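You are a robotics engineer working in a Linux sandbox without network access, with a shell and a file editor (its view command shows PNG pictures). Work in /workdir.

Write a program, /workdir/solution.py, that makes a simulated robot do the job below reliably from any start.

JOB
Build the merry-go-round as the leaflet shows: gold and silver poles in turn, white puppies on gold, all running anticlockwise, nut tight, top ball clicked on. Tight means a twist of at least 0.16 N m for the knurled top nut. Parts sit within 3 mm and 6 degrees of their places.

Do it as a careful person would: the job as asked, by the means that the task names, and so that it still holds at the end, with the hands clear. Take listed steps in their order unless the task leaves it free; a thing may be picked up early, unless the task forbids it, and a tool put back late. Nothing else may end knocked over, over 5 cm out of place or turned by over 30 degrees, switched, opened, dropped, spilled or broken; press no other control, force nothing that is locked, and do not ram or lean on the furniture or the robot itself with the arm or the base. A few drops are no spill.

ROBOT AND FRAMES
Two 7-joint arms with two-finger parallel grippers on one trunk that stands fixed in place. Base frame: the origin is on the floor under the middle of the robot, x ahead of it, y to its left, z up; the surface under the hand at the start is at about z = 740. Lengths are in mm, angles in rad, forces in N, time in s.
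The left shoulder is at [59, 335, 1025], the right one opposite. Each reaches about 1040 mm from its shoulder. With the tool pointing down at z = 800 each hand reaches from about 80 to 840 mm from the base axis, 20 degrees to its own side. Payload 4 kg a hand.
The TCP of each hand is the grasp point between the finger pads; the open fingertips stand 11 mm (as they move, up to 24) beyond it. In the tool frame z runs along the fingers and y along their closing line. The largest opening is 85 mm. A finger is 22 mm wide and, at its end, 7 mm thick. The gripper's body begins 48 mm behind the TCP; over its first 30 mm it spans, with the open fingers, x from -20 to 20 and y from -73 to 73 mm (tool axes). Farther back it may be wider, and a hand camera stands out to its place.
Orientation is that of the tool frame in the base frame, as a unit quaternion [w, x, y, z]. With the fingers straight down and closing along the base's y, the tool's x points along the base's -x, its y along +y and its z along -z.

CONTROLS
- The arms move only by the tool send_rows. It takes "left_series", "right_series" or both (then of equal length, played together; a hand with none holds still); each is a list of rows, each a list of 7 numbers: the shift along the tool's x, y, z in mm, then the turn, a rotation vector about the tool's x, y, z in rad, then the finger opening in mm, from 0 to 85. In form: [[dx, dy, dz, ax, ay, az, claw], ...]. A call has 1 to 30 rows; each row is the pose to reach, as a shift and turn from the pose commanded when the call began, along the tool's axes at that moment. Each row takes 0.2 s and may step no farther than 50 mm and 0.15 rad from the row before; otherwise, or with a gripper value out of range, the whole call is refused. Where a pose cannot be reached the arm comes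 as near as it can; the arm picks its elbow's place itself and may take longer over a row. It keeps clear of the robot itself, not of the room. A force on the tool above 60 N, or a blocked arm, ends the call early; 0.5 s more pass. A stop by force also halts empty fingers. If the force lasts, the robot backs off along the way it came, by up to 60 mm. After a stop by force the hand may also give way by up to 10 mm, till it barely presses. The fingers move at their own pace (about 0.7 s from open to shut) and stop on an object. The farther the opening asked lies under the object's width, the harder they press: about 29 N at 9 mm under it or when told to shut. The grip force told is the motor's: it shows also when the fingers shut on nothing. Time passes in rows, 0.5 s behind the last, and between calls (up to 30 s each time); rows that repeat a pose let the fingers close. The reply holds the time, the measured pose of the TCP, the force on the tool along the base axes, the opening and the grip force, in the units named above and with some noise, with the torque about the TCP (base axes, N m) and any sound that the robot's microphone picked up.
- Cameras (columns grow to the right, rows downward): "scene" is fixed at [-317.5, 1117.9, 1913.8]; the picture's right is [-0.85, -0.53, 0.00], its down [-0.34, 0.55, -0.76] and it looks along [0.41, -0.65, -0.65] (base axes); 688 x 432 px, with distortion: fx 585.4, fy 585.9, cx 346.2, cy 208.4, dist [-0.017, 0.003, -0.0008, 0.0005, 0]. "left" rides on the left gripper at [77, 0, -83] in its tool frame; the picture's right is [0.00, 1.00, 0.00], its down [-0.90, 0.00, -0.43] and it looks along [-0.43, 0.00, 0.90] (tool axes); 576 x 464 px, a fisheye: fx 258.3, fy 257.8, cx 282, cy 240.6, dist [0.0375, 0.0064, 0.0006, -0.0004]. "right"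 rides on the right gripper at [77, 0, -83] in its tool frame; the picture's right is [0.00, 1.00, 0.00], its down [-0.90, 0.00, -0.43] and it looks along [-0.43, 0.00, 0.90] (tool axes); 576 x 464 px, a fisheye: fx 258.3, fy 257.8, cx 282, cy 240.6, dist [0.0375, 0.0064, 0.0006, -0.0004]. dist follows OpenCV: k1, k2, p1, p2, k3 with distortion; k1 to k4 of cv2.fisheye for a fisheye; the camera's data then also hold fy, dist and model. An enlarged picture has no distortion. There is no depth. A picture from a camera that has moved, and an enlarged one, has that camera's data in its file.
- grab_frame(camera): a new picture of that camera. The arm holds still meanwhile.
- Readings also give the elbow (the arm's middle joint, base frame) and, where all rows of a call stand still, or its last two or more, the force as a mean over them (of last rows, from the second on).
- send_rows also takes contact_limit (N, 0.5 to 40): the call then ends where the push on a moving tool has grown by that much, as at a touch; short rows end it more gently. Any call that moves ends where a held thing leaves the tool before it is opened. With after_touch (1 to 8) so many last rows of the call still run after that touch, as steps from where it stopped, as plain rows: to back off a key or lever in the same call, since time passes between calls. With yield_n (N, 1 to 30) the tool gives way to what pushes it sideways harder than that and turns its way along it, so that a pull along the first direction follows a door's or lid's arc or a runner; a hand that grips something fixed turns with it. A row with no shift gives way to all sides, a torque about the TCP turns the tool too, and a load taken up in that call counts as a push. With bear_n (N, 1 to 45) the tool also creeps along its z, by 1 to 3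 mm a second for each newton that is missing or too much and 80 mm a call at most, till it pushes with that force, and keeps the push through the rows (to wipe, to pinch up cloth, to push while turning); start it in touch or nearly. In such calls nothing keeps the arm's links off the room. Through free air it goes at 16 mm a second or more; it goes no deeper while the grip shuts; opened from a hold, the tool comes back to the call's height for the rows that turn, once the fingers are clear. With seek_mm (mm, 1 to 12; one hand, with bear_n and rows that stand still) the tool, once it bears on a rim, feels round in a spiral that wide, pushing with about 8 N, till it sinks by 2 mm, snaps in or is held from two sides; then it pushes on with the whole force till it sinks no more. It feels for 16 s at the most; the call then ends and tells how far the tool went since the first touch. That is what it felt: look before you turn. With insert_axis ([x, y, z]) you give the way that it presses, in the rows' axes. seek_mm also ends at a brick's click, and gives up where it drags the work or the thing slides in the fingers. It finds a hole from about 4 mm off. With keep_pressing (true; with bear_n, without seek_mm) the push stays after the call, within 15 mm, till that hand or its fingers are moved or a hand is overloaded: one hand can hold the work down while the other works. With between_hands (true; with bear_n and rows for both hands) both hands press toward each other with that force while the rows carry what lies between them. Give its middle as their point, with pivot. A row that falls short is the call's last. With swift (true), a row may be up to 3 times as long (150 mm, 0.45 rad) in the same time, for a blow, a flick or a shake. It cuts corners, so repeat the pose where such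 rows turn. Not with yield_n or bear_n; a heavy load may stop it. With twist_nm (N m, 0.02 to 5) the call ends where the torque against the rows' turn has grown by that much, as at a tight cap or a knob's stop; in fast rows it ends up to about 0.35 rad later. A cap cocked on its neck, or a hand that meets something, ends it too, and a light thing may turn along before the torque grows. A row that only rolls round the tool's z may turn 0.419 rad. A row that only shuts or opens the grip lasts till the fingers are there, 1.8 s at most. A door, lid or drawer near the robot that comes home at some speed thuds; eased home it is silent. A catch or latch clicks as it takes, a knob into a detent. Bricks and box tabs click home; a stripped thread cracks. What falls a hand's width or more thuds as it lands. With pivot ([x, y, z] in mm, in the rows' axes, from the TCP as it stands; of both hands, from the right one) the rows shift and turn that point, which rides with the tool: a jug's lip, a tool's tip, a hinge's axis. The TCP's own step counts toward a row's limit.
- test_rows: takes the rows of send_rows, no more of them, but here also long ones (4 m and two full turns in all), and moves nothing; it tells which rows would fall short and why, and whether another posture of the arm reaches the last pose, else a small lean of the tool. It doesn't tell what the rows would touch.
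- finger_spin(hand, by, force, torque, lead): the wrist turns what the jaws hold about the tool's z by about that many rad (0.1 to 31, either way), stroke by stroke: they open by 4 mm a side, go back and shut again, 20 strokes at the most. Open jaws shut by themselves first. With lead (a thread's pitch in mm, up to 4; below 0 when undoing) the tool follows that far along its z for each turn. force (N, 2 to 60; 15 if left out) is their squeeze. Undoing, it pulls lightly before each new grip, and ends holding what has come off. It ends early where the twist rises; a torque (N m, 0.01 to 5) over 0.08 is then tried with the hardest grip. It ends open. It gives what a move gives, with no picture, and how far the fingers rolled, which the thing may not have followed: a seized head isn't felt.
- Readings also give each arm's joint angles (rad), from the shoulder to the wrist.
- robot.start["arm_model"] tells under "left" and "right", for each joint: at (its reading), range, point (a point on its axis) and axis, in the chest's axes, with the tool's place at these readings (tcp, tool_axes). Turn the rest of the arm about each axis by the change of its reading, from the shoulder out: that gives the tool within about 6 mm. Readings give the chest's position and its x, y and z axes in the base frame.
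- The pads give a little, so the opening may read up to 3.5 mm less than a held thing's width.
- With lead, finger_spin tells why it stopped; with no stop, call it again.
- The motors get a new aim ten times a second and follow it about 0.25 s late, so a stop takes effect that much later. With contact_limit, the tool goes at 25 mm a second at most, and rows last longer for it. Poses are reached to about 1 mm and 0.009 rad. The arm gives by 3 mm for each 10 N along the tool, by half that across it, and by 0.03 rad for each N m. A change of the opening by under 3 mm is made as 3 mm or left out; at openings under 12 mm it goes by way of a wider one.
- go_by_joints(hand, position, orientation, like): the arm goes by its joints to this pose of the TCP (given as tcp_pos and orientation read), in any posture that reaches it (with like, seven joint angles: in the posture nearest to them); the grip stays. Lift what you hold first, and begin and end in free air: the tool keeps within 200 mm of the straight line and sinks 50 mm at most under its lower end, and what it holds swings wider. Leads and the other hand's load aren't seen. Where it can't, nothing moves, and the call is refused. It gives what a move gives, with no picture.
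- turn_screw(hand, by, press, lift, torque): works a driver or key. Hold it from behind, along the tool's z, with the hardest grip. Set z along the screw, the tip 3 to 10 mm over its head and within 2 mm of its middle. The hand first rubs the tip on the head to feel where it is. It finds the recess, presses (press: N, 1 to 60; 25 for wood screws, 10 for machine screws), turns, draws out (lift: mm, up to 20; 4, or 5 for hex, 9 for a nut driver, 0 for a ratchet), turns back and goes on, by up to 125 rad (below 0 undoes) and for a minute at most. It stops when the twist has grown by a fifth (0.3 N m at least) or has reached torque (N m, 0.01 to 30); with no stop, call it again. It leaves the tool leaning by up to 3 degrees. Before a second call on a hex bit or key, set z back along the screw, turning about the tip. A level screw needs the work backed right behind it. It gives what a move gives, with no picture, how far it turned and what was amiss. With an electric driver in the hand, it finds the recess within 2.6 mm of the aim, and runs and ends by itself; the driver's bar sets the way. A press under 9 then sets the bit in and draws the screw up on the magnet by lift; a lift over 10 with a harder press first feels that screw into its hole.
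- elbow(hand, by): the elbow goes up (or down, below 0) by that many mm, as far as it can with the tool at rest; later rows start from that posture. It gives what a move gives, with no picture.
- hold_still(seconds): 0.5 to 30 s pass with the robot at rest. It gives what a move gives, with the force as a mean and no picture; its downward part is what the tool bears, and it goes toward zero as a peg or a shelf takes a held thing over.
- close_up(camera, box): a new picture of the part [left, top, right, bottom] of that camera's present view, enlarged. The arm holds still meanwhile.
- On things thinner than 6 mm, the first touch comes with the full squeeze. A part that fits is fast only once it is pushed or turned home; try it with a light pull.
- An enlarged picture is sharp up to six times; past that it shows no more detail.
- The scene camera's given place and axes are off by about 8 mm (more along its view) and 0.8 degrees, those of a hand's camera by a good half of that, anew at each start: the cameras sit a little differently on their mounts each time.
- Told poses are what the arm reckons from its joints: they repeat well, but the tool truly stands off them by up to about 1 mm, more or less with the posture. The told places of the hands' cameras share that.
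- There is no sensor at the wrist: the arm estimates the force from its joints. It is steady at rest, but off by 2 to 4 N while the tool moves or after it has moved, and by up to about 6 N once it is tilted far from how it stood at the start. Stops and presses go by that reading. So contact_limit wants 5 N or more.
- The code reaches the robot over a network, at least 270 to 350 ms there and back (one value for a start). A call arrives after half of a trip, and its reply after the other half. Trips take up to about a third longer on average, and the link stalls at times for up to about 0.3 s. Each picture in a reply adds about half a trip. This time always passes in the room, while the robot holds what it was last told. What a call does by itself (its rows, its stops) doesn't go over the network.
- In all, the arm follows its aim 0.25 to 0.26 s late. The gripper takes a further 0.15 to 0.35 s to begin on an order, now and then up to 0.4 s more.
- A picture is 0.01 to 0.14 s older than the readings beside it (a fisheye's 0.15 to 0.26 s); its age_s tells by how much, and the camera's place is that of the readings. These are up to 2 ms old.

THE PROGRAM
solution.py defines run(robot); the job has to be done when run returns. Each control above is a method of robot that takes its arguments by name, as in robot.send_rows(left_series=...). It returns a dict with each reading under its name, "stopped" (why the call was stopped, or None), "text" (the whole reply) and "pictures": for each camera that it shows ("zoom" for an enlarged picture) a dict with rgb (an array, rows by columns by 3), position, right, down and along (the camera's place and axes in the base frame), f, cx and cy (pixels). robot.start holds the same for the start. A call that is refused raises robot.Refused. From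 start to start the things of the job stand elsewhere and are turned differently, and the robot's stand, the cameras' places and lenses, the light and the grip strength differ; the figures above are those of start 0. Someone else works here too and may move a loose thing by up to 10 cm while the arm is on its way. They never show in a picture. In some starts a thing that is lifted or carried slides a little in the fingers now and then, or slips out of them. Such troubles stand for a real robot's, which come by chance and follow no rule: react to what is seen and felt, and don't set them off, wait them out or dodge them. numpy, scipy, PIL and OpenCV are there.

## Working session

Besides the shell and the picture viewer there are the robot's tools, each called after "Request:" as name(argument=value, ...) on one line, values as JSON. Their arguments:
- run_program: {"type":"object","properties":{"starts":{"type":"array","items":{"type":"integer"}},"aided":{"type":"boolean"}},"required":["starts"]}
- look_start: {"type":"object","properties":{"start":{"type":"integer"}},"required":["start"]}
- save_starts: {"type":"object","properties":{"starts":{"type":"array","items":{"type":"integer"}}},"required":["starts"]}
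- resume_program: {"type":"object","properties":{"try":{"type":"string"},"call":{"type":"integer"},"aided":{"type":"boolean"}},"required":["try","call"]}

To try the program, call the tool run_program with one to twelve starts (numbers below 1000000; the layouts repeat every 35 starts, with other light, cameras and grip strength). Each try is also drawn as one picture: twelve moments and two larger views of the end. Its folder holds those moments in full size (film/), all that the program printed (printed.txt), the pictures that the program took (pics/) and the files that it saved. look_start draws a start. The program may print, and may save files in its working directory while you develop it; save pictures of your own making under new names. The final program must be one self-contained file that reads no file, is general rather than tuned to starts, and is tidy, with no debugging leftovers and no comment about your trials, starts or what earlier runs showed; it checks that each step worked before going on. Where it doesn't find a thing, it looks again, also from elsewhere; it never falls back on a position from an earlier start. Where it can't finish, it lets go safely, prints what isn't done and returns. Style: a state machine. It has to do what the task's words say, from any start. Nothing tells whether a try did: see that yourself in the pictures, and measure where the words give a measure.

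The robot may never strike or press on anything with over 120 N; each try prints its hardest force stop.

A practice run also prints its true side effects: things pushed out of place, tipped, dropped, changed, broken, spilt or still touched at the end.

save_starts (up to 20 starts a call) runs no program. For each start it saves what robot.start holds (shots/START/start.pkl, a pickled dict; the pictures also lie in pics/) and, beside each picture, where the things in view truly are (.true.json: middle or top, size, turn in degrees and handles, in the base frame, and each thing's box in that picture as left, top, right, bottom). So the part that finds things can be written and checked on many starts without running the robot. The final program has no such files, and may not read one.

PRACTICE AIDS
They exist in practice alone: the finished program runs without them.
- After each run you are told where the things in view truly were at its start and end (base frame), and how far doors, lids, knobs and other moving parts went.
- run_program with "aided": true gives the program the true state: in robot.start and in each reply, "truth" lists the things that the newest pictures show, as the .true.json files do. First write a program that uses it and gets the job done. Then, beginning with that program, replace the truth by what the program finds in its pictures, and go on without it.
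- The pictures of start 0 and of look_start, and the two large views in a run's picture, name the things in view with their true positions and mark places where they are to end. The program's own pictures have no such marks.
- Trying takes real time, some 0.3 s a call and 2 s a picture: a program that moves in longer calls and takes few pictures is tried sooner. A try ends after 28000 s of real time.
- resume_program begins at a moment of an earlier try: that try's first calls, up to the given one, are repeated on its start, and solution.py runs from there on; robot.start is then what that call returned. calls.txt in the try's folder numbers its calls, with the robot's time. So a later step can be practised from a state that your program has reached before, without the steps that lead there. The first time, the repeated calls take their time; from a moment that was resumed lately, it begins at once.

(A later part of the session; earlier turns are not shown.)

```bash
cd /workdir; cat dev/src/20_parts.py dev/src/30_vision.py
```

```text
# ---------------------------------------------------------------- the things

TABLE, TRAY_HEIGHT, BORE, ROD_TOP = 740.0, 18.0, 4.45, 214.0


def spins(count, period=2 * np.pi):
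    return [pose(R=turn(Z, angle)) for angle in np.arange(count) * period / count]


def lying(height, rise=0.0):
    """A rest pose with the part's z axis level, or rising by an angle, and its origin at this height."""
    return pose([0, 0, height], turn(Y, np.pi / 2 - rise))


Style = namedtuple('Style', 'width point grip cost')


def styles(width, height, across, depth, tilts, cost=0.0):
    """Ways to hold a part by a point on its axis, the earlier tilts (in degrees) being preferred.

    The point lies `depth` behind the fingertips and `across` off the pads' middle. A style's grip is
    the part's pose in the tool frame.
    """
    point, on_pad = height * Z, [across, 0, fingertip(width) - depth]
    return [Style(width, point, pose(on_pad, tool_axes(0, np.radians(tilt)).T) @ pose(-point), cost + 0.15 * rank)
            for rank, tilt in enumerate(tilts)]


class Kind:
    """A kind of thing: its shape, the colour it is sought by, the poses it may rest in and how it is held.

    `sides` are the turns about its axis by which it may be gripped, `seatings` those in which it may
    be built in, and `flip` is a turn upside down that leaves it the same.
    """

    def __init__(self, name, shape, colour, rests=(np.eye(4),), grips=(), sides=spins(24), seatings=spins(24), flips=False):
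        self.name, self.shape, self.colour, self.rests = name, shape, colour, list(rests)
        self.grips, self.sides, self.seatings = grips, sides, seatings
        self.flips = [np.eye(4)] + [pose(2 * shape.middle, turn(Y, np.pi))] * flips


def pole_shape(collar, colour):
    return square([(0, 0), (3, 0), (3, collar - 4), (5.5, collar - 4), (5.5, collar), (3, collar), (3, 92), (1.5, 96), (0, 96)], colour)


def puppy_shape(colour):
    outline = [(-26.2, 1), (-15.2, 2.5), (-9.7, 7), (9.8, 7), (16.3, 2.5), (25.8, 2.5), (17.6, 13), (19.8, 19), (21.8, 24.2),
               (26.3, 25), (28.3, 27), (28.5, 29.5), (27.3, 31.5), (24.8, 32.3), (23.3, 35.5), (20.3, 37.6), (17.3, 38.1),
               (14.3, 37.2), (12, 34.5), (11.3, 31), (11.1, 27), (8.3, 23.2), (3.3, 23.9), (-2.7, 23.9), (-8.7, 23),
               (-13.2, 21.5), (-16.7, 22.7), (-19.7, 25.5), (-21.3, 29.5), (-21.4, 33), (-23.1, 33.8), (-25.2, 30),
               (-24.7, 25), (-22.2, 20.5), (-19.4, 17.5), (-18.7, 13)]
    hole = square([(3.35, 20), (5, 20), (5, 23.8), (3.35, 23.8)]).only(lambda x, y, z: (np.maximum(abs(x), abs(y)) < 3.5) & (z > 23.5) | (z == 20))
    return prism(outline, 6, colour) + hole


def ball_shape():
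    globe = [(round(12.8 * np.cos(a), 3), 19.5 + 12.8 * np.sin(a)) for a in np.linspace(-0.896, np.pi / 2, 14)]
    return lathe([(0, 8), (4.2, 8), (4.2, 0), (8, 0), *globe], RED, 1.5)


def peg(x, y, height=8):
    return tube(0, 3.5, 0, height, spacing=4).at(pose([x, y, TRAY_HEIGHT]))


POLE_HOLDERS = [pose([-62, y, TRAY_HEIGHT]) for y in 95 - 38 * np.arange(6)]
CRADLES = [pose([x, y, TRAY_HEIGHT], turn(Z, -np.pi / 2)) for x in (-120, -68) for y in (-78, 0, 78)]
SOCKETS = [spin @ pose([64, 0, 6]) for spin in spins(6)]
SOCKET = square([(3.25, 0), (7, 0), (7, 14), (5.2, 14), (3.25, 11)], GOLD)
ROD = lathe([(0, 24), (4, 24), (4, ROD_TOP - 1), (3, ROD_TOP), (0, ROD_TOP)])
BOARD = block(150, 118, 0, TRAY_HEIGHT, WOOD, 8)
SKEWS = [pose(R=turn(Z, angle)) for angle in np.radians(np.arange(-20, 21, 5))]

LEAFLET = Kind('leaflet', prism([(0, 0), (146, 268), (165, 0)], 211, WHITE, 10).only(lambda x, y, z: x < 0.55 * z + 2), WHITE, SKEWS)
POLE_TRAY = Kind('pole tray', BOARD + joined(
    [block(7.5, 7.5, 0, 16, spacing=4).at(T) for T in POLE_HOLDERS] + [peg(-116, y) for y in (89, 32, -14, -56, -95)]
    + [peg(-11, -95), peg(56, 20, 20)]).plain(), WOOD, SKEWS)
PUPPY_TRAY = Kind('puppy tray', BOARD + joined(
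    [block(31, 9.5, 0, 5, spacing=4).at(T @ pose([1.3, 0, 0])) for T in CRADLES] + [peg(58, 0, 20)]).plain(), WOOD, SKEWS)
BASE = Kind('base', lathe([(0, 6), (92, 6), (92, 15.6), (85, 15.6), (85, 24), (0, 24)], RED, 4) + ROD, RED)
RING = Kind('bearing ring', tube(BORE, 18, 0, 9, WHITE), WHITE, flips=True,
            grips=styles(36, 7, 6, 3, (-35, -39)) + styles(36, 5, 0, 3.3, (0,), 1))
TURNTABLE = Kind('turntable', tube(BORE, 86, 0, 6, TEAL, 4) + tube(BORE, 15, 6, 27, WHITE, 2.5) + joined([SOCKET.at(T) for T in SOCKETS]),
                 TEAL, spins(8, np.pi / 3), styles(30, 17.5, 4, 6, (-36, -40)) + styles(30, 17, 0, 8, (0,), 1))
DRUM = Kind('drum', tube(BORE, 23, 0, 44, TEAL + STRIPED, 2.5), TEAL, [np.eye(4)] + [spin @ lying(23) for spin in spins(12, np.pi)],
            styles(46, 23, 2, 10, (-38, -44, -50, -57, 75, 90, 45, 0)), flips=True)
SPACER = Kind('spacer', tube(BORE, 11, 0, 33, GOLD), GOLD, [np.eye(4)] + [spin @ lying(11) for spin in spins(12, np.pi)],
              styles(22, 20, 3, 7, (-36, -42)) + styles(22, 17, 0, 5, (-50, 75, 90, 45, 0), 0.5), flips=True)
POLE_GRIPS, PUPPY_GRIPS = styles(6, 85, 0, 11, (0, 15, -15, 28, -28)), styles(12, 18.5, 0, 6.5, (-22, 22, -28, 28, -15, 15, -35, 35, 0))
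GOLD_POLE = Kind('gold pole', pole_shape(46, GOLD), GOLD, spins(4, np.pi / 2), POLE_GRIPS, spins(4), spins(4))
SILVER_POLE = Kind('silver pole', pole_shape(26, PLAIN), WHITE, spins(4, np.pi / 2), POLE_GRIPS, spins(4), spins(4))
WHITE_PUPPY = Kind('white puppy', puppy_shape(WHITE), WHITE, spins(24), PUPPY_GRIPS, spins(2), spins(1))
BROWN_PUPPY = Kind('brown puppy', puppy_shape(BROWN), BROWN, spins(24), PUPPY_GRIPS, spins(2), spins(1))
CANOPY = Kind('canopy', lathe([(BORE, 0), (88, 0), (88, 12), (14, 31), (14, 47.7), (BORE, 47.7)], GOLD, 3.5)
              .painted(RED + STRIPED, lambda x, y, z: (z > 12) & (np.hypot(x, y) > 14.5)), RED,
              grips=styles(28, 40, 0, 7, (0,)) + styles(28, 41, 0, 5, (15, -15), 1))
BEAD = Kind('bead', lathe([(BORE, 0), (9, 0), (12, 3.5), (13.2, 8), (12, 12.5), (9, 16), (BORE, 16)], TEAL, 1.5), TEAL,
            grips=styles(26.4, 8, 0, 5.8, (0,)), flips=True)
NUT = Kind('nut', tube(4.4, 13.8, 0, 8, GOLD, 1.5), GOLD, grips=styles(27.6, 4.5, 0, 2.9, (0,)), flips=True)
BALL = Kind('top ball', ball_shape(), RED, [np.eye(4)] + [spin @ lying(8.2, 0.245) for spin in spins(18)],
            styles(25.6, 19.5, 0, 7, (0,)) + styles(25.6, 19.5, 0, 4, (38, -38, 57, -57), 0.3) + styles(25.6, 19.5, 0, 7, (76, -76), 0.3))


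class Thing:
    """One thing on the table. It may ride on another, its carrier."""

    def __init__(self, kind):
        self.kind, self.shape, self.carrier, self.offset = kind, kind.shape, None, None

    @property
    def T(self):
        return self.carrier.T @ self.offset if self.carrier else self.offset

    def rides_on(self, other):
        return self is other or (self.carrier is not None and self.carrier.rides_on(other))

    def put(self, T, carrier=None):
        self.carrier, self.offset = carrier, inverse(carrier.T) @ T if carrier else T
# ---------------------------------------------------------------- seeing

def chroma(rgb):
    """Redness, blueness and brightness, as logarithms."""
    red, green, blue = np.moveaxis(np.log(rgb.astype(np.float32) + 6), -1, 0)
    return np.stack([red - green, blue - green, green], -1)


def table_colour(rgb):
    """The chroma of the green cutting mat, against which all colours are judged."""
    values = chroma(cv2.blur(rgb, (3, 3))).reshape(-1, 3)
    middle = np.array([-0.32, -0.15])
    for reach in (0.18, 0.1, 0.06):
        middle = np.median(values[np.linalg.norm(values[:, :2] - middle[:2], axis=1) < reach], axis=0)
    return middle


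def ramp(values, nothing, full):
    return np.clip((values - nothing) / (full - nothing), 0, 1)


def pixels(picture, local):
    """Where points of the camera's frame lie in its picture."""
    side, depth = local[..., :2], local[..., 2:]
    if picture.get('model') == 'fisheye':
        radius = np.maximum(np.linalg.norm(side, axis=-1, keepdims=True), 1e-6)
        angle = np.arctan2(radius, depth)
        side = side / radius * angle * np.polyval([*picture['dist'][::-1], 1], angle ** 2)
    else:
        side = side / np.maximum(depth, 1e-3)
    return side * [picture['f'], picture.get('fy', picture['f'])] + [picture['cx'], picture['cy']]


def in_frame(picture, local, border=3):
    spot = pixels(picture, local)
    inside = (spot > border) & (spot < np.array(picture['rgb'].shape[1::-1]) - border)
    return inside.all(-1) & (unit(local)[..., 2] > 0.5)


class View:
    """A picture of a hand's camera, with the pose that the hand had."""

    def __init__(self, picture, hand):
        self.picture, self.hand = picture, hand
        axes = orthonormal(np.column_stack([picture['right'], picture['down'], picture['along']]))
        self.tool = pose(hand.T[:3, 3], axes @ LENS[:3, :3].T)
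        self.screens = hand.bodies(self.tool)
        self.blurs = {}

    @property
    def eye(self):
        return carry(self.tool, self.hand.lens[:3, 3])

    def local(self, points):
        return carry(inverse(self.tool @ self.hand.lens), points)

    def grain(self, point):
        """The size of a pixel at this point, in mm."""
        return np.linalg.norm(point - self.eye) / self.picture['f']

    def sees(self, points, solids):
        seen = in_frame(self.picture, self.local(points))
        for shape, T in self.screens + solids:
            if seen.any():
                back = inverse(T)
                seen[seen] = ~shape.hides(carry(back, points[seen]), carry(back, self.eye))
        return seen

    def sample(self, image, points):
        spot = pixels(self.picture, self.local(points)).astype(np.float32)
        return cv2.remap(image, spot[..., 0], spot[..., 1], cv2.INTER_LINEAR, borderMode=cv2.BORDER_REPLICATE)

    def tones(self, blur):
        """The blurred picture on a scale where equal steps stand out equally."""
        blur = round(2 * blur) / 2
        if blur not in self.blurs:
            scale = 120 / np.exp(self.hand.green[2])
            self.blurs[blur] = cv2.GaussianBlur(np.sqrt(self.picture['rgb'].astype(np.float32) * np.float32(scale) + 8), (0, 0), blur)
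        return self.blurs[blur]

    def colours(self):
        """For each colour, how well each pixel matches it."""
        rgb = cv2.GaussianBlur(self.picture['rgb'], (0, 0), 0.6 if self.picture['f'] < 400 else 1.2)
        red, blue, light = np.moveaxis((chroma(rgb) - self.hand.green).astype(np.float32), -1, 0)
        return {RED: ramp(red, 0.75, 0.95) * ramp(blue + 0.2 * red, -0.12, 0.05),
                TEAL: ramp(blue - 0.35 * red, 0.06, 0.13) * ramp(red, 0.22, 0.1) * ramp(light, -0.9, -0.6),
                GOLD: np.maximum(ramp(blue + 0.75 * red, -0.05, -0.2) * ramp(blue, -0.25, -0.4),
                                 ramp(blue + 1.5 * red, 0.5, 0.38) * ramp(blue, -0.02, -0.1) * ramp(light, 0.3, 0.45)),
                WHITE: ramp(red, 0.15, 0.24) * ramp(red, 0.58, 0.47) * ramp(blue, -0.12, -0.02) * ramp(light, 0.1, 0.35),
                BROWN: ramp(red - 0.5 * blue, 0.76, 0.9) * ramp(blue + 0.2 * red, 0.0, -0.1),
                WOOD: ramp(red, 0.36, 0.46) * ramp(red, 0.95, 0.8) * ramp(blue, -0.02, -0.1) * ramp(blue, -0.6, -0.45),
                GREEN: ramp(np.hypot(red, 1.5 * blue), 0.24, 0.14)}

    def unexplained(self, colour, solids):
        """Where the picture shows this colour and none of the known things accounts for it."""
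        known = np.zeros(self.picture['rgb'].shape[:2], np.uint8)
        for shape, T in solids:
            own = shape.colours % STRIPED == colour
            if colour == WHITE:
                own |= shape.colours >= STRIPED
            points = carry(T, shape.skin[own, 0])
            points = points[in_frame(self.picture, self.local(points), -20)]
            reach = int(np.clip(shape.radius / 30, 2, 8) / self.grain(T[:3, 3]) + 1.5)
            for spot in pixels(self.picture, self.local(points)).round().astype(int).tolist():
                cv2.circle(known, spot, reach, 1, -1)
        return self.colours[colour] * (1 - known)

    def contour(self, shape, T, solids, most):
        """The edge points of a shape that this view shows, in the shape's frame."""
        points, across, outer = shape.contour(carry(inverse(T), self.eye), most)
        seen = self.sees(carry(T, points), solids)
        return points[seen], across[seen], outer[seen]

    def edges(self, points, across, reach):
        """How far along `across` the nearest clear edge lies from each point, and how clear it is."""
        grain = self.grain(points.mean(0))
        reach = max(reach, 1.5 * grain)
        steps = np.linspace(-1.5 * reach, 1.5 * reach, 2 * int(min(3 * reach / grain, 40)) + 3)
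        blur = max(1.0, (steps[1] - steps[0]) / grain)
        tones = self.sample(self.tones(blur), points[:, None] + steps[:, None] * across[:, None])
        slope = np.linalg.norm(np.gradient(tones, axis=1), axis=2) * blur * grain / (steps[1] - steps[0])
        left, middle, right = slope[:, :-2], slope[:, 1:-1], slope[:, 2:]
        merit = np.where((middle >= left) & (middle > right), np.sqrt(middle) * np.exp(-0.5 * (steps[1:-1] / reach) ** 2), 0)
        best = np.arange(len(points)), merit.argmax(1)
        nudge = (left[best] - right[best]) / (2 * (left[best] - 2 * middle[best] + right[best]) - 1e-9)
        return (steps[1:-1][best[1]] + np.clip(nudge, -1, 1) * (steps[1] - steps[0]),
                ramp(middle[best], 0.06, 0.3) * (merit[best] > 0))


def likeness(view, shape, T, shifts, solids, pace):
    """How much the view looks like the shape at each of these shifts from T, and how much of it is in view."""
    eye = carry(inverse(T), view.eye)
    inside, colours = shape.face(eye, 90)
    seen = view.sees(carry(T, inside), solids)
    share = seen.mean() if len(seen) else 0.0
    rim, across, outer = view.contour(shape, T, solids, 90) if share > 0.25 else ([], [], [])
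    if len(rim) < 12:
        return np.zeros(len(shifts)), 0.0
    inside, colours = carry(T, inside[seen])[None] + shifts[:, None], colours[seen]
    rim, across = carry(T, rim)[None] + shifts[:, None], across @ T[:3, :3].T
    grain = view.grain(T[:3, 3])
    blur = max(1.0, 0.5 * pace / grain)

    def step(way):
        ahead, behind = (view.sample(view.tones(blur), rim + sign * blur * grain * way) for sign in (1, -1))
        return ramp(np.linalg.norm(ahead - behind, axis=-1), 0.1, 1.2)

    sharp = (step(across) - 0.7 * step(np.cross(across, unit(view.eye - T[:3, 3])))).mean(1)
    tints = [(np.minimum(1, view.sample(view.colours[colour % STRIPED], inside[:, colours == colour]).mean(1)
                         * (2.3 if colour >= STRIPED else 1)), np.sqrt(count))
             for colour, count in Counter(colours).most_common() if colour != PLAIN and count > 2]
    if not tints:
        return 2 * sharp, share
    tint = np.exp(np.average([np.log(match + 0.03) for match, _ in tints], 0, [weight for _, weight in tints]))
    main = Counter(colours[colours != PLAIN]).most_common(1)[0][0] % STRIPED
    spill = 0.0
    if outer.any():
        spill = view.sample(view.colours[main], rim[:, outer] + (2.5 * grain + 0.6 * pace) * across[outer]).mean(1)
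    return tint * (1 - 0.8 * spill) ** 2 * (0.5 + np.maximum(sharp, 0)), share


def scan(views, shape, starts, reach, pace, solids):
    """The likeliest pose among level shifts of the given poses, with its likeness."""
    steps = np.arange(-round(reach / pace), round(reach / pace) + 1) * pace
    shifts = np.array([(x, y, 0.0) for x in steps for y in steps])
    best = (-1.0, starts[0])
    for T in starts:
        scores, shares = zip(*[likeness(view, shape, T, shifts, solids, pace) for view in views])
        total = np.array(shares) @ np.array(scores) / max(sum(shares), 0.6)
        if total.max() > best[0]:
            best = (float(total.max()), shifted(T, shifts[total.argmax()]))
    return best


def robust_step(rows, gaps, weights, scale, stiffness, pull):
    """The step that closes the gaps best, heeding outliers ever less, against springs to the start."""
    step = np.zeros(rows.shape[1])
    for k in range(8):
        heed = weights / (1 + ((gaps - rows @ step) / (0.15 + 0.3 * scale * 0.7 ** k)) ** 2)
        step = np.linalg.solve(rows.T @ (rows * heed[:, None]) + np.diag(stiffness), rows.T @ (heed * gaps) - stiffness * pull)
    return step


def narrowing(reach, least):
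    return [*np.geomspace(max(reach, least), least, 2 + int(3 * np.log(max(reach / least, 1)))), least]


Fit = namedtuple('Fit', 'T quality')
FAIR, SURE = 0.45, 0.6


def fit(views, shape, T, doubt, solids, reach=2.5, axes=np.eye(3), pivot=None):
    """Lays the shape's edges on those of the pictures.

    `doubt` tells how far T may be off along and about the three axes. The quality is the share of
    edges that were found, in the view that fits worst.
    """
    pivot = shape.middle if pivot is None else pivot
    stiffness, moved = 1 / np.array([*doubt, 0.2]) ** 2, np.zeros(7)
    for k, scale in enumerate(narrowing(reach, 0.5)):
        if k % 3 == 0:
            contours = [(view, *view.contour(shape, T, solids, 320)[:2]) for view in views]
            contours = [contour for contour in contours if len(contour[1]) > 25]
            if not contours:
                return Fit(T, 0.0)
        centre, rows, gaps, weights, found = carry(T, pivot), [], [], [], []
        for view, points, across in contours:
            points, across = carry(T, points), across @ T[:3, :3].T
            gap, clear = view.edges(points, across, scale)
            grain = view.grain(centre)
            rows.append(np.c_[across @ axes, np.cross(points - centre, across) @ axes, np.ones(len(gap))])
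            gaps.append(gap - moved[6])
            weights.append(clear * 25 / (0.1 + grain) ** 2 / max(len(gap), 150))
            found.append(np.mean((clear > 0.1) & (np.abs(gap) < 0.3 + grain)))
        step = robust_step(np.vstack(rows), np.concatenate(gaps), np.concatenate(weights), scale, stiffness, moved)
        moved += step
        swing = turn(axes @ step[3:6], 1)
        T = pose(centre + axes @ step[:3] - swing @ centre, swing) @ T
    return Fit(T, float(min(found)))


def calibrate(views, shape, T, solids):
    """Corrects the place of the hand's camera from views of one thing from all sides."""
    hand = views[0].hand
    stiffness = 1 / np.array([50, 50, 50, 0.3] + [10] * 3 + [0.03] * 3 + [0.3, 1]) ** 2
    apparent = [fit([view], shape, scan([view], shape, [T], 15, 1.5, solids)[1], [3, 3, 3, 0.01, 0.01, 0.03], solids).T
                for view in views]
    for scale in (1.5, 2, 1.5, 1, 0.7, 0.5, 0.5):
        rows, gaps, weights, found = [], [], [], []
        for view, seeming in zip(views, apparent):
            local, across, _ = view.contour(shape, seeming, solids, 320)
            if len(local) < 40:
                return Fit(T, 0.0)
            points, across = carry(seeming, local), across @ seeming[:3, :3].T
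            gap, clear = view.edges(points, across, scale)
            camera, grain = (view.tool @ hand.lens)[:3, :3], view.grain(T[:3, 3])
            rows.append(np.c_[across, np.cross(points - T[:3, 3], across)[:, 2], -across @ camera,
                              -np.cross(points - view.eye, across) @ camera, np.ones(len(gap)), np.full(len(gap), grain)])
            gaps.append(gap + ((points - carry(T, local)) * across).sum(1))
            weights.append(clear)
            found.append(np.mean((clear > 0.1) & (np.abs(gap) < 0.3 + grain)))
        step = robust_step(np.vstack(rows), np.concatenate(gaps), np.concatenate(weights),
                           scale if apparent[0] is T else 30, stiffness, 0)
        T = pose(T[:3, 3] + step[:3], turn(Z, step[3]) @ T[:3, :3])
        hand.lens = hand.lens @ pose(step[4:7], turn(step[7:10], 1))
        apparent = [T] * len(views)
    return Fit(T, float(min(found)))
```

```bash
cd /workdir; cat dev/src/50_hand.py dev/src/55_find.py
```

```text
# ---------------------------------------------------------------- hands

class Stuck(Exception):
    """A step could not be carried out as planned."""


class Scene:
    """What is known of the things on the table."""

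    def __init__(self):
        self.things, self.hands, self.table = [], [], None

    def solids(self, but=()):
        return [(thing.shape, thing.T) for thing in self.things if thing.T is not None and thing not in but]

    def riders(self, carrier):
        return [thing for thing in self.things if thing.rides_on(carrier)]

    def within_reach(self, point):
        return any(np.linalg.norm((point - hand.arm.shoulder)[:2]) < 740 for hand in self.hands)

    def inside_table(self, point):
        return cv2.pointPolygonTest(self.table, (float(point[0]), float(point[1])), True)

    def floor(self, x, y):
        """The height of the table or of the tray at these places."""
        points = np.stack(np.broadcast_arrays(x, y, TABLE), -1)
        on_tray = [(np.abs(carry(inverse(thing.T), points)[..., :2]) < BOARD.half[:2]).all(-1)
                   for thing in self.things if thing.kind in (POLE_TRAY, PUPPY_TRAY) and thing.T is not None]
        return TABLE + TRAY_HEIGHT * np.any([np.zeros(points.shape[:-1], bool), *on_tray], axis=0)

    def clearance(self, points, margins, but=()):
        """The least distance of the points from the table and the things, beyond their margins."""
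        least = (points[:, 2] - TABLE - margins).min()
        low, high = points.min(0), points.max(0)
        for shape, T in self.solids(but):
            middle = carry(T, shape.middle)
            if np.linalg.norm(middle - np.clip(middle, low, high)) < shape.radius + 30:
                local = carry(inverse(T), points)
                near = (np.abs(local - shape.middle) < shape.half + 30 + margins[:, None]).all(1)
                if near.any():
                    least = min(least, (shape.distance(local[near]) - margins[near]).min())
        return min(least, 30)


def between(start, end, share):
    swing = rotvec(start[:3, :3].T @ end[:3, :3])
    return pose(start[:3, 3] + share * (end[:3, 3] - start[:3, 3]), start[:3, :3] @ turn(swing, share))


def steps_between(start, end, length, angle):
    return max(1, int(np.ceil(max(np.linalg.norm(end[:3, 3] - start[:3, 3]) / length,
                                  np.linalg.norm(rotvec(start[:3, :3].T @ end[:3, :3])) / angle))))


def raised(T, level):
    return shifted(T, Z * max(0.0, level - T[2, 3]))


class Hand:
    """One arm with its gripper and camera. It holds `load`, whose pose in the tool frame is `grip`."""

    def __init__(self, robot, side, scene):
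        self.robot, self.side, self.scene = robot, side, scene
        start = robot.start
        self.arm = Arm(start['arm_model'][side], pose(start['chest position'], orthonormal(np.transpose(start['chest axes']))))
        self.fisheye = start['pictures'][side]
        self.green = table_colour(self.fisheye['rgb'])
        self.lens, self.claw, self.load, self.grip, self.held_width = LENS, 85.0, None, None, 0.0
        self.read(start)

    def read(self, reply):
        w, x, y, z = reply[self.side + '_orientation']
        self.T = pose(reply[self.side + '_tcp_pos'], Rotation.from_quat([x, y, z, w]).as_matrix())
        self.angles = np.array(reply[self.side + '_joint angles'])
        self.width, self.force = reply[self.side + '_width'], np.array(reply[self.side + '_contact_force'])
        return reply

    def row(self, T):
        step = inverse(self.T) @ T
        return [*step[:3, 3].tolist(), *rotvec(step[:3, :3]).tolist(), float(self.claw)]

    def send(self, rows, **options):
        return self.read(self.robot.send_rows(**{self.side + '_series': rows}, **options))

    def glide(self, goal, step=45.0, settle=2, **options):
        """Moves the tool straight to the goal; tells why it stopped short, if it did."""
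        while True:
            count = steps_between(self.T, goal, step, 0.14)
            rows = [self.row(between(self.T, goal, k / count)) for k in range(1, count + 1)]
            last = count + settle <= 30
            stopped = self.send(rows + rows[-1:] * settle if last else rows[:25], **options)['stopped']
            if stopped or last:
                return stopped

    def set_claw(self, opening):
        self.claw = float(np.clip(opening, 0, 85))
        self.send([self.row(self.T)] * 2)

    def rest(self, seconds=0.5):
        return self.read(self.robot.hold_still(seconds=seconds))

    def reaches(self, poses):
        return 'short' not in self.robot.test_rows(**{self.side + '_series': [self.row(T) for T in poses]})['text']

    def bodies(self, T):
        held = [(self.load.shape, T @ self.grip)] if self.load else []
        return [(gripper(round(min(self.width, 85))), T)] + held

    def room(self, T, joints=None, but=()):
        """How far the hand, its load and its forearm would be from everything else."""
        points = np.concatenate([carry(place, shape.skin[::3, 0]) for shape, place in self.bodies(T)])
        margins = np.zeros(len(points))
        if joints is not None:
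            points = np.concatenate([points, np.linspace(joints[1], joints[2], 12)])
            margins = np.concatenate([margins, np.full(12, 48.0)])
        other = next(hand for hand in self.scene.hands if hand is not self)
        its_joints = other.arm.forward(other.angles)[1]
        limbs = np.concatenate([np.linspace(its_joints[1], its_joints[2], 6), np.linspace(its_joints[2], other.T[:3, 3], 6)])
        apart = np.linalg.norm(points[::10, None] - limbs, axis=2).min() - 110
        return min(apart, self.scene.clearance(points, margins, but))

    def line_room(self, start, end, but=()):
        count = steps_between(start, end, 12, 0.1)
        return min(self.room(between(start, end, k / count), but=but) for k in range(1, count + 1))

    def swing_is_free(self, first, last):
        count = int(np.abs(last - first).max() / 0.06) + 2
        path = [self.arm.forward(angles) for angles in np.linspace(first, last, count)]
        places = np.array([T[:3, 3] for T, _ in path])
        if (np.linalg.norm(places - np.linspace(places[0], places[-1], count), axis=1).max() > 170
                or places[:, 2].min() < min(places[0, 2], places[-1, 2]) - 40):
            return False
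        return all(self.room(T, joints) > 24 for T, joints in path)

    def swing(self, goal, angles):
        x, y, z, w = Rotation.from_matrix(goal[:3, :3]).as_quat().tolist()
        try:
            reply = self.robot.go_by_joints(hand=self.side, position=goal[:3, 3].tolist(), orientation=[w, x, y, z],
                                            like=angles.tolist())
        except self.robot.Refused as refusal:
            raise Stuck(f'the {self.side} arm finds no way: {refusal}') from None
        self.read(reply)

    def travel(self, goal, then=()):
        """Takes the tool through free air to the goal, in a posture from which it can go on to `then`."""
        angles, strain = self.arm.posture([goal, *then], self.angles)
        if not np.isfinite(strain):
            raise Stuck(f'the {self.side} arm does not reach there')
        margin = min(10, self.room(self.T) - 1, self.room(goal) - 1)
        if (np.abs(angles - self.angles).max() < 0.8 and self.line_room(self.T, goal) > margin
                and self.reaches([goal, *then])):
            return self.arrive(goal)
        for level in np.arange(min(self.T[2, 3], goal[2, 3]), 1240, 30):
            start, end = raised(self.T, level), raised(goal, level)
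            last, strain = self.arm.posture([end, goal, *then], self.angles)
            first = self.arm.nearest(start, self.angles)
            if (np.isfinite(strain) and first is not None and self.swing_is_free(first, last)
                    and min(self.line_room(self.T, start), self.line_room(end, goal)) > min(2, margin)):
                if level > self.T[2, 3]:
                    self.glide(start, settle=0)
                if self.swing_is_free(self.angles, last):
                    self.swing(end, last)
                    return self.arrive(goal)
        raise Stuck(f'the {self.side} arm has no free way')

    def arrive(self, goal):
        stopped = self.glide(goal)
        if stopped or np.linalg.norm(self.T[:3, 3] - goal[:3, 3]) > 4:
            raise Stuck(f'the {self.side} arm did not arrive: {stopped}')

    def survey(self):
        return View(self.robot.grab_frame(camera=self.side)['pictures'][self.side], self)

    def look(self, point, radius):
        """An enlarged picture of the ball of this radius round the point."""
        local = carry(inverse(self.T @ self.lens), point)
        size = np.array(self.fisheye['rgb'].shape[1::-1])
        half = np.clip(self.fisheye['f'] * radius / np.linalg.norm(local), 48, 200)
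        middle = np.clip(pixels(self.fisheye, local), half, size - half)
        box = np.round([*(middle - half), *(middle + half)]).astype(int).tolist()
        return View(self.robot.close_up(camera=self.side, box=box)['pictures']['zoom'], self)
# ---------------------------------------------------------------- finding

def grid(pace):
    return np.meshgrid(np.arange(100, 1000, pace), np.arange(-700, 700, pace), indexing='ij')


def best_views(views, point, count):
    """The views that look down on the point most steeply."""
    usable = [view for view in views if view.sees(point[None], [])[0]]
    return sorted(usable, key=lambda view: np.linalg.norm((view.eye - point)[:2]))[:count]


def mosaic(views, points, colour, solids):
    """How much of a colour the views agree to see at these points, apart from that of known things."""
    votes, looks = np.zeros(points.shape[:-1]), np.full(points.shape[:-1], 0.02)
    for view in views:
        heed = in_frame(view.picture, view.local(points)) * unit(view.eye - points)[..., 2] ** 8
        votes += heed * view.sample(view.unexplained(colour, solids), points)
        looks += heed
    return votes / looks


def table_outline(views):
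    """The corners of the rectangle that the green mat fills."""
    x, y = grid(8)
    green = mosaic(views, np.stack([x, y, np.full(x.shape, TABLE)], -1), GREEN, []) > 0.6
    green = cv2.morphologyEx(green.astype(np.uint8), cv2.MORPH_OPEN, np.ones((3, 3))) > 0
    return cv2.boxPoints(cv2.minAreaRect(np.float32(np.c_[x[green], y[green]])))


def blobs(views, kind, scene, solids, level):
    """Places on the table where the kind's colour stands out in a patch of about its size, the clearest first."""
    size = np.sort(kind.shape.half)[1]
    pace = np.clip(size / 4, 3, 12)
    x, y = grid(pace)
    floor = scene.floor(x, y) if level is None else np.full(x.shape, level)
    points = np.stack([x, y, floor + min(kind.shape.middle[2] + kind.shape.half[2], 25)], -1)
    seen = mosaic(views, points, kind.colour, solids)
    patch = cv2.GaussianBlur(seen, (0, 0), 0.5 * size / pace) - 0.8 * cv2.GaussianBlur(seen, (0, 0), 1.3 * size / pace)
    peaks = (patch == cv2.dilate(patch, np.ones((5, 5)))) & (patch > 0.03)
    peaks = [(height, place) for height, place in zip(patch[peaks], points[peaks])
             if scene.inside_table(place) > 0 and (size > 50 or scene.within_reach(place))]
    peaks.sort(key=lambda peak: -peak[0])
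    return [place for height, place in peaks[:8 if size < 50 else 3] if height > 0.25 * peaks[0][0]]


def resting(kind, scene, place, level=None):
    """The poses in which a thing of this kind may rest with its middle over the place."""
    size = np.sort(kind.shape.half)[1]
    round_about = place + min(size, 20) * np.array([0 * X, X, -X, Y, -Y])
    floors = np.unique(scene.floor(*round_about.T[:2])) if level is None else [level]
    return [shifted(rest, [*(place - carry(rest, kind.shape.middle))[:2], floor]) for rest in kind.rests for floor in floors]


def sightings(views, thing, scene, level=None):
    """Poses in which the thing may lie, on this level if it is known, the likeliest first with their likeness."""
    shape, solids = thing.shape, scene.solids(scene.riders(thing))
    size = np.sort(shape.half)[1]
    pace, found = np.clip(size / 8, 2, 8), []
    for place in blobs(views, thing.kind, scene, solids, level):
        near = best_views(views, place, 3 if size < 50 else 5)
        if near:
            T = scan(near, shape, resting(thing.kind, scene, place, level), max(0.7 * size, 12), pace, solids)[1]
            T, quality = fit(near, shape, T, [5, 5, 3, 0.005, 0.005, 0.1], solids, 1.5 * pace)
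            if size > 50 or scene.clearance(carry(T, shape.skin[:, 0]), np.zeros(len(shape.skin)), [thing]) > -9:
                found.append((scan(near, shape, [T], 2, 2, solids)[0] * (0.5 + 0.5 * quality), T))
    return sorted(found, key=lambda sighting: -sighting[0])


def about(T, point, R):
    """The pose T, turned by R about a point of its own frame."""
    centre = carry(T, point)
    return pose(centre - R @ centre, R) @ T


def measured(views, thing, scene):
    """The pose of a loose thing from close views; it is first sought as it lay, then in any pose near there."""
    shape, solids = thing.shape, scene.solids(scene.riders(thing))
    slim = thing.kind in (GOLD_POLE, SILVER_POLE)

    def settled(T):
        T, quality = fit(views, shape, T, [3, 3, 3, 0.15, 0.15, 0.15], solids)
        slope = angle_between(T[:3, 2], Z)
        rest = min((angle_between(rest[:3, 2], Z) for rest in thing.kind.rests), key=lambda angle: abs(angle - slope))
        if abs(rest - slope) < 0.05 and not slim:
            level = about(T, shape.middle, turn(unit(np.cross(Z, T[:3, 2])), rest - slope))
            T, quality = fit(views, shape, level, [1, 1, 1, 0.001, 0.001, 0.05], solids, 1)
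        return Fit(T, quality * float(ramp(scan(views, shape, [T], 1, 1, solids)[0], 0.05, 0.2)))

    turns = [about(thing.T, shape.middle, turn(Z, angle)) for angle in (0, 0.12, -0.12)]
    best = settled(scan(views, shape, turns, 6, 1, solids)[1])
    if best.quality < SURE:
        starts = resting(thing.kind, scene, carry(thing.T, shape.middle))
        top = shape.middle + Z * shape.half[2]
        starts += [about(shifted(T, 8 * Z), top, turn(flat(angle), 0.4)) for T in starts if T[2, 2] > 0.99 and len(starts) < 30
                   for angle in np.arange(8) * np.pi / 4]
        ranked = sorted((scan(views, shape, [T], 16, 2, solids) for T in starts), key=lambda found: -found[0])
        best = max([best] + [settled(T) for _, T in ranked[:4]], key=lambda found: found.quality)
    return best
```

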